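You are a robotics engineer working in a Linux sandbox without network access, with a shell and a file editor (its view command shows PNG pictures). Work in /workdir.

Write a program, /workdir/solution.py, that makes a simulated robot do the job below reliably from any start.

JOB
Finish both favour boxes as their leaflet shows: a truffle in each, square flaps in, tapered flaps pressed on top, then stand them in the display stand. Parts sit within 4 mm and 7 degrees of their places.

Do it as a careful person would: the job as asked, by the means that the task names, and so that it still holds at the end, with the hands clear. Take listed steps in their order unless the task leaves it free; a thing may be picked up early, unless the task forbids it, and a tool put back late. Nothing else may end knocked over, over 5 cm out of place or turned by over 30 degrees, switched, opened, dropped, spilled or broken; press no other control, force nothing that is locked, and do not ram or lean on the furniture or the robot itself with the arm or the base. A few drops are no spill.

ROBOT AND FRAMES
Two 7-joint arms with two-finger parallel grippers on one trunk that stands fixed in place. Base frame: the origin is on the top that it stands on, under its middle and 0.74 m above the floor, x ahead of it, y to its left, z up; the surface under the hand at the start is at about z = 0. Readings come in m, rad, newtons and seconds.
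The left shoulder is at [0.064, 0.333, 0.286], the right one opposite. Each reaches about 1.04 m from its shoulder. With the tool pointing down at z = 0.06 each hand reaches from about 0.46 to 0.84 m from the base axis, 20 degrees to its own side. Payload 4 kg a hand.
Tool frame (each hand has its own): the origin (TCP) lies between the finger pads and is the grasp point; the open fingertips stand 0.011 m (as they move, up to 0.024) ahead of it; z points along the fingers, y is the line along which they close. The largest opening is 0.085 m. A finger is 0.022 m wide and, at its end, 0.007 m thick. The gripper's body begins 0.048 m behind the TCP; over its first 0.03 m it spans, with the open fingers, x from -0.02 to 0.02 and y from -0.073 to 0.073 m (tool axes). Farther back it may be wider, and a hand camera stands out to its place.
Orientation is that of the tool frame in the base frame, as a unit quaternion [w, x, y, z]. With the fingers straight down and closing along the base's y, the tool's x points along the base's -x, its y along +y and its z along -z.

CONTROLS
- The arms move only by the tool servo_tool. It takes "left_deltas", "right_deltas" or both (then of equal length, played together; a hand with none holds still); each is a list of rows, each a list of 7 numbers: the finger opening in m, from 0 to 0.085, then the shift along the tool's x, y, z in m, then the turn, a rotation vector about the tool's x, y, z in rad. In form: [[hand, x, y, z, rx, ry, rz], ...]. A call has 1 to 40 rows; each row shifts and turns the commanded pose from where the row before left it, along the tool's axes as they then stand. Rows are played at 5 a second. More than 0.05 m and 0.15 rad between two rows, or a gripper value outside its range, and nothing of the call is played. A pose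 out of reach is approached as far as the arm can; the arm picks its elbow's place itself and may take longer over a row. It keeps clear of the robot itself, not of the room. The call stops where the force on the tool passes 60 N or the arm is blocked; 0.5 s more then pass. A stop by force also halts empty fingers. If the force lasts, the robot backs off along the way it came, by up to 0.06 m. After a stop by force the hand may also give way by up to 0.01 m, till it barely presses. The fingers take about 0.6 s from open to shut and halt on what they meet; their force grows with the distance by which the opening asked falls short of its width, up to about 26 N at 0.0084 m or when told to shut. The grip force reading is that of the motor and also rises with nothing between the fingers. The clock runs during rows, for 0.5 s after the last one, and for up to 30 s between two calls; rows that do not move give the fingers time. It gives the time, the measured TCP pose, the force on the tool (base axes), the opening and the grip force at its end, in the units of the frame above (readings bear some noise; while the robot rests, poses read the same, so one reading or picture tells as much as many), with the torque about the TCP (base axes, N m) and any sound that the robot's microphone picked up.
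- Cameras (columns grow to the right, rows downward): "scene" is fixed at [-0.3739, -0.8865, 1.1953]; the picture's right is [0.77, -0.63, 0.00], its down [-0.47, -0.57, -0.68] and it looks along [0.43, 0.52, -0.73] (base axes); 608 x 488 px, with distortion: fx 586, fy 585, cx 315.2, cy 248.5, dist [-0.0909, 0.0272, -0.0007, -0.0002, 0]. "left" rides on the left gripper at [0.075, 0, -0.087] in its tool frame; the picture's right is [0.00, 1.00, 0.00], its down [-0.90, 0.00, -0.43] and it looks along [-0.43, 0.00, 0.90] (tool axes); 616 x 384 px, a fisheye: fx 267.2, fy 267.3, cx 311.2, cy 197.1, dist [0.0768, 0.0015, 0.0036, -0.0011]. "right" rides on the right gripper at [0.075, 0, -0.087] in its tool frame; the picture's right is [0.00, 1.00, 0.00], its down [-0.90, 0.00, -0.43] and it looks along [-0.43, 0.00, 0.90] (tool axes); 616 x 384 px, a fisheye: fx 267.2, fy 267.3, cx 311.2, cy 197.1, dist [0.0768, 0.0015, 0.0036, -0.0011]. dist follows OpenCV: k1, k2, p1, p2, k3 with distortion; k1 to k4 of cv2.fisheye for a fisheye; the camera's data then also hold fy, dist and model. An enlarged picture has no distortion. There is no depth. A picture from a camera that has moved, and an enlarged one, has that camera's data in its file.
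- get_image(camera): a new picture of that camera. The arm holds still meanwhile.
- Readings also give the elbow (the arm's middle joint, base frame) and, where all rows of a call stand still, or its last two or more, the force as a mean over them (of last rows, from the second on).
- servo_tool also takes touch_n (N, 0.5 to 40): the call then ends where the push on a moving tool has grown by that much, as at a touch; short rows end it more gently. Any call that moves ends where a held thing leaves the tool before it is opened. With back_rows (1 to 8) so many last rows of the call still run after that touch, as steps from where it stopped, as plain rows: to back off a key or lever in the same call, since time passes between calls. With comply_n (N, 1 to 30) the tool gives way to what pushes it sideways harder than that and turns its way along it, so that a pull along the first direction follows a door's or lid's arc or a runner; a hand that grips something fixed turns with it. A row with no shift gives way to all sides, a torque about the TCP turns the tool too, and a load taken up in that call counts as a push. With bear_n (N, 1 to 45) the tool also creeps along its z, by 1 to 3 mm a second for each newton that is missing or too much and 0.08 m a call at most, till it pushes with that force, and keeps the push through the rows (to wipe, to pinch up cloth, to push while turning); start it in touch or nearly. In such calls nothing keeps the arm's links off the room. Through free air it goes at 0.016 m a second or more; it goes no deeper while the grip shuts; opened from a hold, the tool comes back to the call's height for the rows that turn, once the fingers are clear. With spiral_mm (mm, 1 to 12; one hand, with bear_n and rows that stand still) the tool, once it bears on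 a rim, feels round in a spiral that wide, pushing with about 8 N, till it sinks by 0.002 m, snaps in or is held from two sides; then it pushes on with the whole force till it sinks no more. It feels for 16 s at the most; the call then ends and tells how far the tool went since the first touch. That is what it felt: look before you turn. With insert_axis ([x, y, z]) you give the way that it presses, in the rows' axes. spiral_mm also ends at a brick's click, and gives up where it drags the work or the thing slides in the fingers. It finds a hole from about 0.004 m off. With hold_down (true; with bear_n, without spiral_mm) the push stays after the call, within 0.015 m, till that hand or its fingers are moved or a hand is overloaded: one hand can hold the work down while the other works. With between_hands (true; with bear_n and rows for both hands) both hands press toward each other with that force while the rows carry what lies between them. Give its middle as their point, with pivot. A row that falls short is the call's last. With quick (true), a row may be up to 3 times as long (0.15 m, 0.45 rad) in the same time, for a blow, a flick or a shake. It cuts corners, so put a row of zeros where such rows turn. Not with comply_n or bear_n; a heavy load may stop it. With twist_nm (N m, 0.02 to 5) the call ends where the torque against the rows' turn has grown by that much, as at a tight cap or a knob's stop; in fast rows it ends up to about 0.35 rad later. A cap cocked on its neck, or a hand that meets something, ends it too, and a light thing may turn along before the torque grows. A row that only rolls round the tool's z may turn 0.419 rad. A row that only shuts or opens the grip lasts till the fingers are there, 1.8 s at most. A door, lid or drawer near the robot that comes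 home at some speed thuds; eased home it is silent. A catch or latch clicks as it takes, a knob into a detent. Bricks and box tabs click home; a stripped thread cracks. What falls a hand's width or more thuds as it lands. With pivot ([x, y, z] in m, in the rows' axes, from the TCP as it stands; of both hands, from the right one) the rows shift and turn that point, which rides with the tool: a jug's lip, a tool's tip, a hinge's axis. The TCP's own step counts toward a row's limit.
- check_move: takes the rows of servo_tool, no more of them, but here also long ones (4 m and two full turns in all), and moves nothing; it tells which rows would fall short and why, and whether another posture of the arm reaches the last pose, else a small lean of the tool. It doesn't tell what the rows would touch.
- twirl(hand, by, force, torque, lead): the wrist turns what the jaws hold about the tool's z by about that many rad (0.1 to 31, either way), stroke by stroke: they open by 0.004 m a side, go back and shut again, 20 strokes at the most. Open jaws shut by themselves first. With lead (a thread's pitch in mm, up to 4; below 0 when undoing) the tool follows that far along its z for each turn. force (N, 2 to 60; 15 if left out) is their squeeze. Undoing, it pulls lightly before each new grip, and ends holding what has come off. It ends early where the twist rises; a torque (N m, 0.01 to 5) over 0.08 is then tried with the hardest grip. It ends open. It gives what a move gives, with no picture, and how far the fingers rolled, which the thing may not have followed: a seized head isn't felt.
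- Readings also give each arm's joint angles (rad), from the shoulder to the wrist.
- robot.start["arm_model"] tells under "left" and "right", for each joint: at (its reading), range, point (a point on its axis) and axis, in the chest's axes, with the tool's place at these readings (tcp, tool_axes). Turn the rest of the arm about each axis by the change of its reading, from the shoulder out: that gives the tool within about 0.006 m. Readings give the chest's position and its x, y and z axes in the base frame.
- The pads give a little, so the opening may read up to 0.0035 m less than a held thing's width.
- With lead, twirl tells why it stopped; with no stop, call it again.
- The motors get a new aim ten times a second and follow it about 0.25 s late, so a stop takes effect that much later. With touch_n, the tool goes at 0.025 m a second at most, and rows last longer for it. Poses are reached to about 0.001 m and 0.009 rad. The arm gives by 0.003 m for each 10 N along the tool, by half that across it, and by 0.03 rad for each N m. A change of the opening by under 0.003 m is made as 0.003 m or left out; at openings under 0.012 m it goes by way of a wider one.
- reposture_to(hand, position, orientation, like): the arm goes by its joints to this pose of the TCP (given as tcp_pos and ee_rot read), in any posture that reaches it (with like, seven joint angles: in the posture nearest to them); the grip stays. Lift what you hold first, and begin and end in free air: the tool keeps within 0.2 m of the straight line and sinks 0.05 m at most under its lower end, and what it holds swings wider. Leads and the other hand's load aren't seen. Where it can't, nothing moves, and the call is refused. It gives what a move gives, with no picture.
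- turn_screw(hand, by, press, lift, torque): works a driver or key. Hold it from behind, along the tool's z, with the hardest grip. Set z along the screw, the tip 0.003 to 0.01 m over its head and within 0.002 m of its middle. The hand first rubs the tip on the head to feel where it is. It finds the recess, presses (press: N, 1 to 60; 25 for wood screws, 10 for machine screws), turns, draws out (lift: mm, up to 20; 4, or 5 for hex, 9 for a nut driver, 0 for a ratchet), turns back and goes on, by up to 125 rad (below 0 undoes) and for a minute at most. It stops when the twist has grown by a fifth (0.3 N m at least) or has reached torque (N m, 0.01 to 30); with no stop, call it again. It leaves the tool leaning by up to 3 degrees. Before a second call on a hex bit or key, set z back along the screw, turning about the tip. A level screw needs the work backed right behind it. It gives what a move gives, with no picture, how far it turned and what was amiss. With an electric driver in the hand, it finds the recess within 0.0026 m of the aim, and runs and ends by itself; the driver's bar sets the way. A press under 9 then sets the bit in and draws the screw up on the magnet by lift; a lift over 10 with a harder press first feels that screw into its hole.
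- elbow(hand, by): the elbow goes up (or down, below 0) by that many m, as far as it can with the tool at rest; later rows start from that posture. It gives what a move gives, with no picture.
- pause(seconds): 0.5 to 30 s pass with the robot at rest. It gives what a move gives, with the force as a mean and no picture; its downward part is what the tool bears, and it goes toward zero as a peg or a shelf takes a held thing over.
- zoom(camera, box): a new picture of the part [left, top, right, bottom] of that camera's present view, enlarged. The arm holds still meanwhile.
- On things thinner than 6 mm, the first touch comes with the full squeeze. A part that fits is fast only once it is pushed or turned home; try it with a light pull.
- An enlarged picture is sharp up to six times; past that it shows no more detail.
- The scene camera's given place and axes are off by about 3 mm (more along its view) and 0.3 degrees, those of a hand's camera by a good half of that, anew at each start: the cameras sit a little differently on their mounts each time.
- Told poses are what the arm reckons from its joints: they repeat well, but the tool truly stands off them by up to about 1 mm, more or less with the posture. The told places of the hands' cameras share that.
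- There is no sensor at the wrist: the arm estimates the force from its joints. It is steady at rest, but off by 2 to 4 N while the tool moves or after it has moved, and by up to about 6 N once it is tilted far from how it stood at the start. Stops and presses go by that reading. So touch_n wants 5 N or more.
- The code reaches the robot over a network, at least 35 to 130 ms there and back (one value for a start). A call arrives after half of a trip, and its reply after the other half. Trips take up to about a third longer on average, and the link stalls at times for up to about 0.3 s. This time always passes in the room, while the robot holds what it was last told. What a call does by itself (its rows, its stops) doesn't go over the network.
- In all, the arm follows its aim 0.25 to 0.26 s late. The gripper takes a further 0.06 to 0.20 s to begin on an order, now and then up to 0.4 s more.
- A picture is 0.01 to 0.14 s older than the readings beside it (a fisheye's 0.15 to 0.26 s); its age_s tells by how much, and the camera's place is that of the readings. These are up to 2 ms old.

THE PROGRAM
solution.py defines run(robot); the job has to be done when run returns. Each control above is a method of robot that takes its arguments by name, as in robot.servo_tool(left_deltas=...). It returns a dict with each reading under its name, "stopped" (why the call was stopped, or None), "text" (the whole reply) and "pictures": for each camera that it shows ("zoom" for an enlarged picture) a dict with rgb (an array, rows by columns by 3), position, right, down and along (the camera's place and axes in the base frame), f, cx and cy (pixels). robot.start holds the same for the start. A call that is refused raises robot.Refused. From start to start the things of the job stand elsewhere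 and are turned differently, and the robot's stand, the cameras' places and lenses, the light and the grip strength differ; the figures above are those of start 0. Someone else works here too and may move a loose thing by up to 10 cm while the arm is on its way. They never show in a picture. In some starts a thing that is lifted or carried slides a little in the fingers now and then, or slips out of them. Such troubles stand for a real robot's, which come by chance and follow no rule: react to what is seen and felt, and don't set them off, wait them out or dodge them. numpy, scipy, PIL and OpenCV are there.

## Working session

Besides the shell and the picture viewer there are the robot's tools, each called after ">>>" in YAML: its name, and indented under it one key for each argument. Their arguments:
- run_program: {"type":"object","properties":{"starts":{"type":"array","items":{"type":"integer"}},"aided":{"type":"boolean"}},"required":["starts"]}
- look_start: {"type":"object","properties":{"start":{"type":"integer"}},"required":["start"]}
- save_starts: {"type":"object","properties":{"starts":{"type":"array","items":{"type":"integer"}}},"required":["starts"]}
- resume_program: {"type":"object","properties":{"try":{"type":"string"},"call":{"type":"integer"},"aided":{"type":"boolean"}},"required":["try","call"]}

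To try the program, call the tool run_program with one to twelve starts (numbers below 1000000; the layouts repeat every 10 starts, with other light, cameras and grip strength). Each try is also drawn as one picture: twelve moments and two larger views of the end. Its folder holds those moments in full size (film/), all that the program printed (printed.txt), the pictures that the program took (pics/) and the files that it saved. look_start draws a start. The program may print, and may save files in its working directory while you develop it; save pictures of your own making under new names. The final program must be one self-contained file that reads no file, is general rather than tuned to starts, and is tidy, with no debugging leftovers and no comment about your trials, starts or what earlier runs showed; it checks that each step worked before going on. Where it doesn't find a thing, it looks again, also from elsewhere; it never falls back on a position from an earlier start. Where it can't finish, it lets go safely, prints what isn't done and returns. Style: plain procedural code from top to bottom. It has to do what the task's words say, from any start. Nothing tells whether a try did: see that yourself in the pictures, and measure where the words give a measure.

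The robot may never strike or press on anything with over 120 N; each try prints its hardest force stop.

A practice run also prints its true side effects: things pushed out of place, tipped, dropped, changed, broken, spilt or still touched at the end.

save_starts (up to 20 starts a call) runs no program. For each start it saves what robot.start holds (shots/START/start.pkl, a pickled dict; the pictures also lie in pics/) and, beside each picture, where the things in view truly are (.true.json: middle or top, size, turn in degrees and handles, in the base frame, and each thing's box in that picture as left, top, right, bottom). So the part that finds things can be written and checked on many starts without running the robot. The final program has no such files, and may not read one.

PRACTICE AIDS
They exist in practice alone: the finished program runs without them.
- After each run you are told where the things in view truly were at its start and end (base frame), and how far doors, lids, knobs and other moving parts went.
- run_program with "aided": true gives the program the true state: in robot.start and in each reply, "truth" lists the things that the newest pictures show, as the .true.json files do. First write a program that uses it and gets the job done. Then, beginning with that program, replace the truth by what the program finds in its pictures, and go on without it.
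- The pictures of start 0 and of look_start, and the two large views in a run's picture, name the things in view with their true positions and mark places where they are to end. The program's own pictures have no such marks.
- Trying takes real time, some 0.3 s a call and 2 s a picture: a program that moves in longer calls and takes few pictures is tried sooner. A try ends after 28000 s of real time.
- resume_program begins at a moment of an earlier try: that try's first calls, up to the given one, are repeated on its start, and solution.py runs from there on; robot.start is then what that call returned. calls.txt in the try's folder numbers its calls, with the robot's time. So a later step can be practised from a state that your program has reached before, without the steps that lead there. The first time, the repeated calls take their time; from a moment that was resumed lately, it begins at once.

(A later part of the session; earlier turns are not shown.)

```bash
cd /workdir && cat p1.py
```

```text
"""Fill, close and display two favour boxes.

The left hand drops a truffle into each box. The right hand folds the flaps by
closing its fingers over them, lifts each box by its base and passes it to the
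left hand, which takes it by the mouth and stands it in a well of the stand.
"""
from types import SimpleNamespace

import cv2
import numpy as np
from scipy import ndimage
from scipy.spatial.transform import Rotation

# Sizes of the things, in metres. A box's frame has its origin in the middle of
# the square base, x along the mouth and z from the base to the mouth.
SIDE, BODY, HEIGHT, MOUTH, BORDER, HINGE = 0.0503, 0.100, 0.1225, 0.102, 0.0028, 0.0248
SQUARE_FLAP = (0, 0.0488), (0.0249, 0.0488)  # two edges, each as distance from the hinge and length
TAPERED_FLAP = (0, 0.050), (0.0259, 0.0412)
GLUE_STRIP = (0.009, 0.0445), (0.0185, 0.0445)
CRADLE_HALF, CRADLE_TOP, BASE_IN_CRADLE = np.array([0.138, 0.030]), 0.065, 0.1305
CRADLE_PLAY = [0.01, 0.01, 0.001, 0.02, 0.003, 0.1]  # how a box may lie in the cradle, along and about its axes
STAND_HALF, STAND_TOP, WELL, WELL_FLOOR = np.array([0.135, 0.055]), 0.021, 0.052, 0.011
TRAY_HALF, TRAY_WALL, TRAY_FLOOR, TRAY_RIM = np.array([0.070, 0.040]), 0.004, 0.004, 0.012
TRUFFLE_WIDTH, TRUFFLE_RISE = 0.024, 0.011  # the rise is the height of its middle

# Flap angles (square, square, tapered, tapered) at each stage; 0 is upright.
STAGES = {"open": np.radians([5.5, 5.5, -15.5, -15.5]),
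          "squares in": np.radians([90, 90, -15.5, -15.5]),
          "closed": ()}

UP = np.array([0.0, 0.0, 1.0])


# ---------------------------------------------------------------- geometry

def unit(vector):
    return np.asarray(vector, float) / np.linalg.norm(vector)


def rotation(vector):
    return Rotation.from_rotvec(vector).as_matrix()


def turn_between(first, second):
    """The rotation vector from one orientation to another, in the first one's axes."""
    return Rotation.from_matrix(first.T @ second).as_rotvec()


def frame(z, x):
    """Axes with this z, and with x as near as possible to the given one."""
    z = unit(z)
    x = unit(x - z * np.dot(x, z))
    return np.column_stack([x, np.cross(z, x), z])


def level(degrees):
    return np.array([np.cos(np.radians(degrees)), np.sin(np.radians(degrees)), 0.0])


def heading(vector):
    return np.degrees(np.arctan2(vector[1], vector[0]))


def down(degrees):
    """Axes with z down and x (a hand's camera side) toward this heading."""
    return frame(-UP, level(degrees))


def nearest_turn(degrees, wanted, period):
    """The heading that equals `degrees` but for whole periods and lies nearest to `wanted`."""
    return wanted + (degrees - wanted + period / 2) % period - period / 2


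def at_height(point, z):
    return np.array([point[0], point[1], z])


def pointing_down(x, y, z, degrees, lean=0):
    """A tool pose; a pose is a position and axes. The lean turns the fingers toward the camera's side."""
    return np.array([x, y, z]), down(degrees) @ rotation([0, np.radians(lean), 0])


def advanced(pose, distance):
    """The pose, shifted along its own z."""
    return pose[0] + pose[1][:, 2] * distance, pose[1]


def raised(pose, z):
    """The pose, lifted to at least this height."""
    return at_height(pose[0], max(z, pose[0][2])), pose[1]


def ridden(pose, local):
    """Where a pose that is given in another one's frame lies."""
    return pose[0] + pose[1] @ local[0], pose[1] @ local[1]


def inverse(pose):
    return -pose[0] @ pose[1], pose[1].T


def tip_length(opening):
    """How far the fingertips stand ahead of the TCP: they swing on links as they close."""
    return np.sqrt(0.0575 ** 2 - (opening / 2 - 0.0055) ** 2) - 0.033


# ---------------------------------------------------------------- pictures

def project(picture, points):
    points = np.asarray(points, float) - picture["position"]
    x, y, z = (points @ picture[axis] for axis in ("right", "down", "along"))
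    if picture.get("model") == "fisheye":
        radius = np.hypot(x, y) + 1e-9
        angle = np.arctan2(radius, z)
        scale = angle * np.polyval([*picture["dist"][::-1], 1], angle ** 2) / radius
    else:
        scale = 1 / np.maximum(z, 1e-3)
    return np.stack([picture["cx"] + picture["f"] * x * scale,
                     picture["cy"] + picture.get("fy", picture["f"]) * y * scale], -1)


def on_plane(picture, pixels, z):
    """Where the rays through these pixels meet the level plane at height z."""
    focal = [picture["f"], picture.get("fy", picture["f"])]
    flat = (np.reshape(pixels, (-1, 2)) - [picture["cx"], picture["cy"]]) / focal
    if picture.get("model") == "fisheye":
        flat = cv2.fisheye.undistortPoints(flat[:, None], np.eye(3), np.array(picture["dist"], float))[:, 0]
    rays = flat[:, :1] * picture["right"] + flat[:, 1:] * picture["down"] + picture["along"]
    return picture["position"] + rays * (z - picture["position"][2]) / np.minimum(rays[:, 2:], -1e-3)


def colour(picture, name):
    """How strongly each pixel has the named colour, whatever its brightness: 0 to about 1."""
    if name not in picture:
        r, g, b = cv2.split(cv2.GaussianBlur(picture["rgb"].astype(np.float32), (0, 0), 0.8))
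        excess = {"red": (r - 2 * g + np.minimum(b, r)) / 0.45,
                  "green": np.minimum(g - r, 2.5 * (g - b)) / 0.22,
                  "gold": (np.minimum(g, r) - b) / 0.36,
                  "blue": (b - g) / 0.10}[name]
        picture[name] = np.clip(excess / (r + g + b + 20), 0, 1)
    return picture[name]


def read(image, pixels):
    """The image's values at these pixels; 0 outside of it."""
    return ndimage.map_coordinates(image, [pixels[..., 1], pixels[..., 0]], order=1, output=np.float32)


# ---------------------------------------------------------------- shapes
# A shape is a list of layers, painted in order; a layer is a list of polygons
# (corners, 1 if it has the thing's colour else 0), seen only from the side on
# which their corners run anticlockwise.

def facing(corners, outward):
    corners = np.array(corners, float)
    normal = np.cross(corners[1] - corners[0], corners[2] - corners[0])
    return corners if normal @ outward > 0 else corners[::-1]


def inset(triangle, margin):
    lengths = np.linalg.norm(np.roll(triangle, 1, 0) - np.roll(triangle, 2, 0), axis=1)
    centre = lengths @ triangle / lengths.sum()
    radius = np.linalg.norm(np.cross(triangle[1] - triangle[0], triangle[2] - triangle[0])) / lengths.sum()
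    return centre + (triangle - centre) * (1 - margin / radius)


def both_sides(corners):
    return [(np.array(corners), 1), (np.array(corners)[::-1], 1)]


def flap_polygon(index, angle, edges):
    outward = level((-45, 135, 45, -135)[index])
    hinge, along = np.cross(UP, outward), -np.sin(angle) * outward - np.cos(angle) * UP
    (near, near_length), (far, far_length) = edges
    corners = [outward * HINGE + along * distance + hinge * length / 2 for distance, length in
               ((near, near_length), (near, -near_length), (far, -far_length), (far, far_length))]
    return facing(corners, np.cos(angle) * outward - np.sin(angle) * UP)


def box_shape(flaps=()):
    """Red card with patterned panels; without flap angles, a closed box."""
    corner, end = SIDE / np.sqrt(2), MOUTH / 2
    body = both_sides([[end, 0, BODY], [-end, 0, BODY], [-end, 0, HEIGHT], [end, 0, HEIGHT]])
    body.append((facing([level(angle) * corner for angle in (0, 90, 180, 270)], -UP), 1))
    for y in (-1, 1):
        panels = [[[x * corner, 0, 0], [0, y * corner, 0], [x * end, 0, BODY]] for x in (-1, 1)]
        for panel in panels + [[[0, y * corner, 0], [end, 0, BODY], [-end, 0, BODY]]]:
            panel = facing(panel, [0, y, 0])
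            body += [(panel, 1), (inset(panel, BORDER), 0)]
    layers = [body]
    for index, angle in enumerate(flaps):
        if index < 2:
            glue = flap_polygon(index, angle, GLUE_STRIP)
            layers.append(both_sides(flap_polygon(index, angle, SQUARE_FLAP)) + [(glue, 0)])
        else:
            layers.append(both_sides(flap_polygon(index, angle, TAPERED_FLAP)))
    return layers


def well_shape(_=()):
    """A well's green floor: a square with its diagonals along x and y."""
    return [both_sides([level(angle) * WELL / np.sqrt(2) for angle in (0, 90, 180, 270)])]


def outline(corners):
    """Points about 2 mm apart round a polygon, and the way the edge runs at each."""
    points, ways = [], []
    for start, end in zip(corners, np.roll(corners, -1, 0)):
        count = int(np.linalg.norm(end - start) / 0.00203) + 1
        points.append(np.linspace(start, end, count, endpoint=False))
        ways.append(np.tile(unit(end - start), (count, 1)))
    return np.vstack(points), np.vstack(ways)


def finger_hulls(picture):
    """The pixels that the fingers of the camera's own hand cover, as convex hulls."""
    position, axes, opening = picture["hand"]
    tip = tip_length(opening)
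    for side in (-1, 1):
        for sections in ([(0.012, 0.009, tip + 0.001), (0.015, 0.022, tip - 0.04)],
                         [(0.021, 0.035, tip - 0.04), (0.021, 0.05, -0.05)]):
            corners = [[x * half, side * (opening / 2 + y), z] for half, thick, z in sections
                       for x in (-1, 1) for y in (-0.001, thick)]
            pixels = project(picture, position + np.array(corners) @ axes.T)
            yield cv2.convexHull(np.clip(pixels, -5000, 5000).astype(np.int32))


def expected_edges(picture, layers, pose, lowest):
    """Which outline points lie on a colour edge in this picture, and the way into the colour there."""
    position, axes = pose
    eye = (picture["position"] - position) @ axes
    label = np.zeros(picture["rgb"].shape[:2], np.uint8)
    order = layers[:1] + sorted(layers[1:], key=lambda layer: -np.linalg.norm(layer[0][0].mean(0) - eye))
    for corners, value in (polygon for layer in order for polygon in layer):
        if np.cross(corners[1] - corners[0], corners[2] - corners[0]) @ (eye - corners[0]) > 0:
            pixels = project(picture, position + outline(corners)[0] @ axes.T)
            cv2.fillPoly(label, [np.round(np.clip(pixels, -5000, 5000) * 8).astype(np.int32)], value, shift=3)
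    label = label.astype(np.float32) + 1
    for hull in finger_hulls(picture):
        cv2.fillConvexPoly(label, hull, 0)
    points, ways = (np.vstack(part) for part in zip(*(outline(c) for layer in layers for c, _ in layer)))
    points = position + points @ axes.T
    pixels = project(picture, points)
    tangent = project(picture, points + 0.001 * ways @ axes.T) - pixels
    tangent /= np.linalg.norm(tangent, axis=1, keepdims=True) + 1e-9
    normal = tangent[:, ::-1] * [1, -1]
    sides = np.array([[read(label, pixels + across * normal + along * tangent) for along in (-3, 3)]
                      for across in (-1.6, 1.6)])
    step = (sides[1] - sides[0]).mean(0)
    chosen = np.flatnonzero((np.abs(step) > 0.75) & (sides.min((0, 1)) > 0.99) & (points[:, 2] > lowest))
    return chosen, points[chosen], normal[chosen] * np.sign(step[chosen])[:, None]


def pixel_size(picture, points):
    return np.linalg.norm(points - picture["position"], axis=-1) / picture["f"]


def find_edges(picture, name, points, inward, reach):
    """How many pixels inward of each point the colour sets in; nan where it doesn't within reach."""
    size = pixel_size(picture, points)[:, None]
    span = max(3, int(1.5 * reach / size.mean()))
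    steps = np.arange(-span - 2, span + 3)
    profile = read(colour(picture, name), project(picture, points)[:, None] + steps[:, None] * inward[:, None])
    width = max(1.0, 0.0003 / size.mean())
    slope = ndimage.gaussian_filter1d(profile, width, axis=1, order=1, mode="nearest") * width * 2.5
    peaks = (slope >= np.roll(slope, 1, 1)) & (slope >= np.roll(slope, -1, 1)) & (slope > 0.2)
    rating = (peaks * slope * np.exp(-0.5 * (steps / span * 1.5) ** 2))[:, 2:-2]
    best, rows = rating.argmax(1) + 2, np.arange(len(points))
    before, top, after = (slope[rows, best + k] for k in (-1, 0, 1))
    return np.where(rating.max(1) > 0, steps[best] + (after - before) / (4 * top - 2 * before - 2 * after + 1e-6), np.nan)


def best_shift(picture, name, layers, pose, shifts, lowest=-1):
    """Of these shifts of the pose, the one that puts the shape's edges best onto the colour's."""
    _, points, inward = expected_edges(picture, layers, pose, lowest)
    if len(points) < 10:
        return shifts[0], 0.0
    gap = max(1.0, 0.0015 / pixel_size(picture, points).mean())
    image = cv2.GaussianBlur(colour(picture, name), (0, 0), 0.7 * gap)
    pixels = project(picture, points[None, ::2] + shifts[:, None])
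    scores = (read(image, pixels + gap * inward[::2]) - read(image, pixels - gap * inward[::2])).mean(1)
    return shifts[scores.argmax()], scores.max()


def grid(reach, step):
    line = np.arange(-reach, reach + step / 2, step)
    return np.array([[x, y, 0] for x in line for y in line])


def fit(pictures, name, shape, pose, spread, flaps=(), basis=None, camera_spread=0.0, lowest=-1):
    """Fit a shape to the colour edges in the pictures.

    `spread` tells how far the pose may be off, along and about the axes of `basis`
    (its own if none is given). The flap angles are fitted too, and with
    `camera_spread` the camera's offset on its hand. `match` is the share of the
    edge points that lie where they should, `support` their lead over the others.
    """
    basis = pose[1] if basis is None else basis
    spread = np.r_[spread, [camera_spread] * 3, [0.1] * len(flaps)]
    free = np.flatnonzero(spread)
    change = np.zeros(len(spread))

    def posed(change, mount=np.zeros((3, 3))):
        return pose[0] + basis @ change[:3] - mount @ change[6:9], rotation(basis @ change[3:6]) @ pose[1]

    def all_points(change):
        return np.vstack([outline(corners)[0] for layer in shape(flaps + change[9:]) for corners, _ in layer])

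    matching, count = 0, 1
    for reach in (0.004, 0.0028, 0.002, 0.0014, 0.001, 0.001):
        trials = [change] + [change + 1e-4 * np.eye(len(change))[k] for k in free]
        outlines = [all_points(change)] * (len(trials) - len(flaps))
        outlines += [all_points(trial) for trial in trials[len(outlines):]]
        slopes, misses = [], []
        for picture in pictures:
            poses = [posed(trial, picture["hand"][1]) for trial in trials]
            chosen, points, inward = expected_edges(picture, shape(flaps + change[9:]), poses[0], lowest)
            if len(chosen) < 20:
                continue
            size = pixel_size(picture, points)
            places = np.array([(project(picture, position + local[chosen] @ axes.T) * inward).sum(1) * size
                               for (position, axes), local in zip(poses, outlines)])
            slopes.append((places[1:] - places[0]).T / 1e-4)
            misses.append(find_edges(picture, name, points, inward, reach) * size)
        if not misses:
            break
        slopes, misses = np.vstack(slopes), np.concatenate(misses)
        found = np.isfinite(misses)
        slopes, misses, step = slopes[found], misses[found], np.zeros(len(free))
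        for _ in range(4):
            weights = 1 / (1 + ((misses - slopes @ step) / (0.4 * reach)) ** 2) ** 2 / (0.0006 + 0.3 * reach) ** 2
            step = np.linalg.solve((slopes.T * weights) @ slopes + np.diag(spread[free] ** -2),
                                   (slopes.T * weights) @ misses - change[free] / spread[free] ** 2)
        change[free] += step
        matching, count = (np.abs(misses - slopes @ step) < 0.0007).sum(), len(found)
    return SimpleNamespace(pose=posed(change), flaps=flaps + change[9:], offset=change[6:9],
                           match=matching / count, support=2 * matching - count)


# ---------------------------------------------------------------- things in a picture

def on_work_top(point):
    return -0.03 < point[0] < 0.38 and -0.5 < point[1] < 0.35


def patches(picture, name, least):
    mask = (colour(picture, name) > least).astype(np.uint8)
    contours = cv2.findContours(mask, cv2.RETR_EXTERNAL, cv2.CHAIN_APPROX_NONE)[0]
    return [cv2.convexHull(contour) for contour in contours if len(contour) > 15]


def rectangles(picture, name, z, size):
    """Middle and long side's heading of the coloured rectangles of this size that lie at height z."""
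    for least in (0.35, 0.2, 0.5):
        found = []
        for patch in patches(picture, name, least):
            corners = (on_plane(picture, patch, z)[:, :2] * 1000).astype(np.float32)
            middle, sides, angle = cv2.minAreaRect(corners)
            middle = at_height(np.array(middle) / 1000, z)
            if (np.abs(np.sort(sides)[::-1] / 1000 - size).max() < 0.009 and on_work_top(middle)
                    and cv2.contourArea(corners) > 0.8 * np.prod(sides)):
                found.append((middle, angle + 90 * (sides[1] > sides[0])))
        if found:
            return found
    return []


def tray_in(picture):
    for middle, angle in rectangles(picture, "blue", TRAY_RIM - 0.003, 2 * TRAY_HALF):
        return middle, frame(UP, level(angle))
    return None


def beyond(points, pose, half):
    """How far each point lies outside of a level rectangle; below 0 inside it."""
    return (np.abs((points - pose[0]) @ pose[1])[..., :2] - half).max(-1)


def floor_under(points, scene, margin):
    """The height of the top, tray, stand or cradle under each point, with all walls thicker by the margin."""
    stand, cradle = (((first + second) / 2, frame(UP, first - second)) for first, second in
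                     ([well[0] for well in scene.wells], [box.pose[0] for box in scene.boxes]))
    wells = [((middle, axes @ rotation(UP * np.pi / 4)), WELL / 2, WELL_FLOOR) for middle, axes in scene.wells]
    blocks = [(cradle, CRADLE_HALF, CRADLE_TOP, []), (stand, STAND_HALF, STAND_TOP, wells)]
    if scene.tray:
        blocks.append((scene.tray, TRAY_HALF, TRAY_RIM, [(scene.tray, TRAY_HALF - TRAY_WALL, TRAY_FLOOR)]))
    floor = 0.0
    for pose, half, top, hollows in blocks:
        heights = np.where(beyond(points, pose, half) < margin, top, 0.0)
        for pose, half, bottom in hollows:
            heights[beyond(points, pose, half) < -margin] = bottom
        floor = np.maximum(floor, heights)
    return floor


def golden_spots(picture):
    """The middle and width, in pixels, of each round golden patch."""
    for patch in patches(picture, "gold", 0.5):
        moments = cv2.moments(patch)
        if moments["m00"] > 0.6 * np.pi * cv2.minEnclosingCircle(patch)[1] ** 2:
            yield np.array([moments["m10"], moments["m01"]]) / moments["m00"], 2 * np.sqrt(moments["m00"] / np.pi)


def truffles_in(picture, scene):
    """The middles of the loose truffles; each lies as far down its line of sight as there is room for it."""
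    ball = grid(TRUFFLE_RISE, 0.001)
    ball = ball[np.linalg.norm(ball, axis=1) < TRUFFLE_RISE]
    ball[:, 2] = -np.sqrt(TRUFFLE_RISE ** 2 - (ball ** 2).sum(1))
    found = []
    for pixel, pixel_width in golden_spots(picture):
        line = on_plane(picture, pixel, TRUFFLE_RISE + np.arange(0.0001, CRADLE_TOP + 0.001, 0.001)[:, None])
        undersides = line[:, None] + ball
        middle = line[(undersides[..., 2] > floor_under(undersides, scene, -0.0015)).all(1).argmax()]
        boxed = any(np.linalg.norm((middle - box.pose[0])[:2]) < 0.045 for box in scene.boxes)
        if 0.55 < pixel_width * pixel_size(picture, middle) / TRUFFLE_WIDTH < 1.25 and on_work_top(middle) and not boxed:
            found.append(middle)
    return found


def truffle_inside(picture, pose):
    """Whether a truffle shows in a box's opening: it has more green in it than blue, the red card less."""
    pixels = project(picture, pose[0] + grid(0.02, 0.0005) @ (pose[1] @ rotation(UP * np.pi / 4)).T)
    smooth = cv2.GaussianBlur(picture["rgb"].astype(np.float32), (0, 0), 3)
    red, green, blue = (read(channel, pixels) for channel in cv2.split(smooth))
    return ((green > blue + 3) & (red > green)).mean() > 0.025


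def red_spots(picture, z):
    """The places at height z in which the picture shows about a box's worth of red, reddest first."""
    cells = np.stack(np.meshgrid(np.arange(-0.02, 0.34, 0.004), np.arange(-0.45, 0.35, 0.004), z), -1)[:, :, 0]
    amount = ndimage.gaussian_filter(read(colour(picture, "red"), project(picture, cells)), 4)
    peaks = (amount == ndimage.maximum_filter(amount, 17)) & (amount > 0.25)
    return cells[peaks][np.argsort(-amount[peaks])]


def cradled_box_in(picture, stages, middle, headings, reach):
    """The best fit of a box that stands base up near this place, with which of the stages it is at."""
    middle, fits = at_height(middle, BASE_IN_CRADLE), []
    for stage in stages:
        flaps, guesses = STAGES[stage], []
        for angle in headings:
            shift, score = best_shift(picture, "red", box_shape(flaps), (middle, down(angle)),
                                      grid(reach, 0.002), CRADLE_TOP)
            guesses.append((score, middle + shift, down(angle)))
        for _, *pose in sorted(guesses, key=lambda guess: -guess[0])[:2]:
            fits.append(fit([picture], "red", box_shape, pose, CRADLE_PLAY, flaps, lowest=CRADLE_TOP))
            fits[-1].stage = stage
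    return max(fits, key=lambda box: box.support)
```

```bash
cd /workdir && cat p0.py && cat dev.py && cat sm.sh lg.sh dv.py
```

```text
# ---------------------------------------------------------------- poses

WIDE_OPEN, TRUFFLE_OPEN, TRUFFLE_LOOSE, TRUFFLE_SHUT = 0.085, 0.036, 0.031, 0.020
CLEAR, HIGH = 0.205, 0.38  # at these heights a hand passes over the open boxes, and over the leaflet
ACROSS_SQUARES, ACROSS_TAPERS = 135, 45  # the hand's heading from a box's mouth

# The hand, wrist and camera as balls in the tool's frame: x, y, z and radius.
HAND_BALLS = np.array([[0, 0.045, -0.06, 0.022], [0, -0.045, -0.06, 0.022], [0, 0, -0.11, 0.042],
                       [0, 0, -0.17, 0.046], [0, 0, -0.24, 0.046], [0, 0, -0.31, 0.05],
                       [0.075, 0, -0.095, 0.026], [0.058, 0.025, -0.15, 0.025], [0.058, -0.025, -0.15, 0.025]])

# A change of posture swings the hand wide, so the arms rest far from the shelf on the wall.
REST = {"left": pointing_down(0.26, 0.52, HIGH, -60), "right": pointing_down(0.22, -0.65, 0.35, -90)}
POSTURE = {"left": [-0.7, -0.15, 0.05, 1.77, 0, 1.53, 1.8], "right": [-0.8, 0.1, 0.3, 1.6, 0, 1.4, -0.4]}
WAY_IN = {"left": [pointing_down(0.33, 0.33, HIGH, -80), pointing_down(0.30, 0.15, HIGH, -90),
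                   pointing_down(0.25, 0.05, 0.30, -90)],
          "right": [pointing_down(0.30, -0.40, HIGH, -60), pointing_down(0.22, -0.05, 0.30, -20)]}
CRADLE_VIEWS = {"left": [pointing_down(0.24, 0.11, 0.30, -170), pointing_down(0.22, -0.03, 0.36, 0),
                         pointing_down(0.20, 0.10, 0.30, -90)],
                "right": [pointing_down(0.16, 0.10, 0.30, 0), pointing_down(0.18, 0.0, 0.30, 45),
                          pointing_down(0.20, 0.15, 0.28, -45)]}
TRUFFLE_VIEWS = [pointing_down(0.13, -0.13, 0.22, -90), pointing_down(0.22, -0.20, 0.26, -90, 20),
                 pointing_down(0.22, -0.15, 0.26, -170), pointing_down(0.26, 0.11, 0.30, -170),
                 pointing_down(0.13, 0.12, 0.28, -170), pointing_down(0.22, -0.03, 0.36, 0)]
STAND_VIEWS = [pointing_down(0.23, -0.02, 0.33, -90, 20), pointing_down(0.23, -0.12, 0.30, -90, 25),
               pointing_down(0.23, 0.06, 0.33, -90, 20)]

# A box's pose in the tool's frame when it is held by its base, and by the band at its mouth.
BASE_HOLD = np.array([0, 0, -0.003]), rotation(UP * np.radians(225))
BAND_AXES = rotation([0, np.radians(-20), 0]) @ frame(-UP, level(0))
BAND_HOLD = np.array([0, 0, 0.009]) - BAND_AXES[:, 2] * HEIGHT, BAND_AXES
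JAW_PLAY = [0.005, 0.001, 0.005, 0.01, 0.1, 0.01]  # how a held box may shift, along and about the tool's axes
OFFERED = np.array([0.32, -0.03, 0.46]), frame(np.array([0, 1, 0.18]), UP)  # a box's pose as it changes hands


# ---- dev hooks
import builtins, pickle, traceback
np.set_printoptions(precision=1, suppress=True, linewidth=250)
DATA=[]; K={}; LOG=open('log.txt','a')
def log(*a): builtins.print(*a,file=LOG,flush=True)
def print(*a): builtins.print(*a); log('PRINT',*a)
def upd(r):
    groups={}
    for x in r.get('truth') or []: groups.setdefault(x['name'],[]).append(x)
    for n,g in groups.items():
        if 'shirt' in n: continue
        old=K.setdefault(n,[]); want=2 if n in('favour box','wrapped truffle') else 1; used=set()
        for x in sorted(g,key=lambda x:min([np.linalg.norm(np.subtract(x['centre'],o['centre'])) for o in old] or [0])):
            d=[np.linalg.norm(np.subtract(x['centre'],o['centre'])) if i not in used else 9 for i,o in enumerate(old)]
            if len(old)<want and (not d or min(d)>0.02): old.append(x); used.add(len(old)-1); continue
            i=int(np.argmin(d)); used.add(i)
            if d[i]>0.006 and 'flap' not in n and x['centre'][2]<(0.02 if 'truffle' in n else 0.09): log('   MOVED',n,old[i]['centre'],old[i]['yaw'],'->',x['centre'],x['yaw'],x['tilt'])
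            old[i]=x
def truebox(near):
    out=[]
    for which in('first','second'):
        try:
            g=lambda n:np.array(K[f'{which} favour box {n} flap'][0]['pivot']); ax=lambda n:np.array(K[f'{which} favour box {n} flap'][0]['axis'])
            c=(g('front square')+g('back square')+g('front tapered')+g('back tapered'))/4
            z=unit(np.cross(ax('front square')-ax('back square'),ax('front tapered')-ax('back tapered'))); ce=min([np.array(x['centre']) for x in K['favour box']],key=lambda p:np.linalg.norm(p-c))
            if z@(ce-c)<0: z=-z
            out.append((c,frame(z,rotation(z*np.pi/4)@unit(g('front square')-g('back square'))),[K[f'{which} favour box {a} {b} flap'][0]['now'] for b in('square','tapered') for a in('front','back')]))
        except KeyError: pass
    return min(out,key=lambda o:np.linalg.norm(o[0]-near)) if out else None
def boxerr(pose):
    tr=truebox(pose[0])
    if tr is None: return ''
    return f"err base {(pose[0]-tr[0])*1000} mouth {(pose[0]+pose[1][:,2]*HEIGHT-tr[0]-tr[1][:,2]*HEIGHT)*1000} roll {np.degrees(pose[1][:,0]@tr[1][:,1]):.1f} {tr[2]}"
class Spy:
    def __init__(s,robot): s.r=robot; s.start=robot.start; s.Refused=robot.Refused; s.n=0; upd(robot.start)
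    def __getattr__(s,name):
        def f(**k):
            s.n+=1
            try: r=getattr(s.r,name)(**k)
            except s.Refused as e: log(s.n,name,'REFUSED',e); raise
            upd(r)
            if name in('servo_tool','reposture_to'):
                h=k.get('hand') or ('left' if 'left_deltas' in k else 'right')
                ex=[l for l in r['text'].split('\n') if not l.startswith(('t:','left_','right_','chest','right joints','left joints'))]
                log(f"{s.n} t{r['t']:.0f} {h[0]}",np.array(r[h+'_tcp_pos'])*1000,'F',np.array(r[h+'_ft_force']),f"w{r[h+'_gripper_width']*1000:.1f} g{r[h+'_grasp_force']:.0f}",np.array(r[h+'_joint angles']),*ex,*(['STOP',r['stopped']] if r['stopped'] else []))
            if name=='check_move' and 'every row is in reach' not in r['text']: log(s.n,'check',r['text'][:90].replace('\n',' '))
            return r
        return f
def wrap(name,after):
    f=globals()[name]
    def g(*a,**k):
        r=f(*a,**k)
        try: after(r,*a,**k)
        except Exception: log(traceback.format_exc())
        return r
    globals()[name]=g
def rec(r,bot,hand,*a):
    import inspect as I
    DATA.append(dict(tag=I.stack()[2].function,n=bot.robot.n,hand=hand,pic={k:(cv2.imencode('.png',v)[1] if k=='rgb' else v) for k,v in r.items()},K={k:list(v) for k,v in K.items()}))
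wrap('look',rec)
wrap('cradled_box_in',lambda r,*a:log('   box',len(DATA)-1,r.stage,f'{r.match:.2f}',r.support,r.pose[0]*1000,np.degrees(r.flaps),boxerr(r.pose)))
wrap('calibrate',lambda r,bot,scene,hand,*a:log('   calib',hand,bot.camera_offset[hand]*1000))
wrap('truffles_in',lambda r,*a:log('   truffles',len(DATA)-1,[(t*1000).round().tolist() for t in r],'true',[x['centre'] for x in K.get('wrapped truffle',[])]))
wrap('pinch_truffle',lambda r,*a:log('   pinch depth',round(r[0]*1000,1)))
def heldlog(r,bot,hand):
    h=bot.load[hand].pose; N=BASE_HOLD if hand=='right' else BAND_HOLD
    log('   held'+(' SLID' if np.linalg.norm(h[0]-N[0])>0.005 else ''),len(DATA)-1,hand,(h[0]-N[0])*1000,np.degrees(turn_between(N[1],h[1])),'match',f'{max(FITS[-5:],key=lambda b:b.support).match:.2f}',boxerr(r))
wrap('held_box',heldlog)
FITS=[]
def fitlog(r,*a,**k):
    import inspect as I
    FITS.append(r); c=I.stack()[2].function
    if c in('pass_box','check_seated','calibrate','well_in'): log('   fit',len(DATA)-1,c,f'{r.match:.2f}',r.pose[0]*1000,f'{heading(r.pose[1][:,0]):.1f}',boxerr(r.pose) if c!='well_in' else [(x['centre'],x['yaw']) for x in K.get('display stand',[])])
wrap('fit',fitlog)
_run=run
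def run(robot):
    try: _run(Spy(robot))
    except Exception: log(traceback.format_exc()); builtins.print(traceback.format_exc()[-300:])
    finally: pickle.dump(DATA,open('data.pkl','wb'))
#!/bin/bash
# short summary of runs: ./sm.sh 013
for d in runs/$1_*; do echo "== $d $(grep -E '^[0-9]+ t[0-9]+' $d/log.txt | tail -1 | cut -d' ' -f1-2)"; grep -E "PRINT|STOP|REFUSED|Error|Trouble|thud|MOVED.*(stand|cradle|tray)|SLID|check " $d/log.txt | grep -v "as much as was asked" | grep -v "Both boxes are" | sed 's/  */ /g; s/head pan, tilt: \[[^]]*\]//' | cut -c1-${2:-170}; done
#!/bin/bash
sed 's/  */ /g; s/head pan, tilt: \[[^]]*\]//' runs/$1*/log.txt | cut -c1-${2:-200}
import pickle, cv2, numpy as np, sys
def load(run):
    D=pickle.load(open(f'runs/{run}/data.pkl','rb'))
    for d in D:
        p=d['pic']; p['rgb']=cv2.imdecode(p['rgb'],1)
        for k in('red','green','gold','blue'): p.pop(k,None)
    return D
def sheet(pics,out,cols=4,w=400):
    ims=[cv2.resize(p[:,:,::-1],(w,int(w*p.shape[0]/p.shape[1]))) for p in pics]
    h=max(i.shape[0] for i in ims); ims=[np.pad(i,((0,h-i.shape[0]),(0,0),(0,0))) for i in ims]
    while len(ims)%cols: ims.append(ims[0]*0)
    cv2.imwrite(out,np.vstack([np.hstack(ims[i:i+cols]) for i in range(0,len(ims),cols)]))
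```

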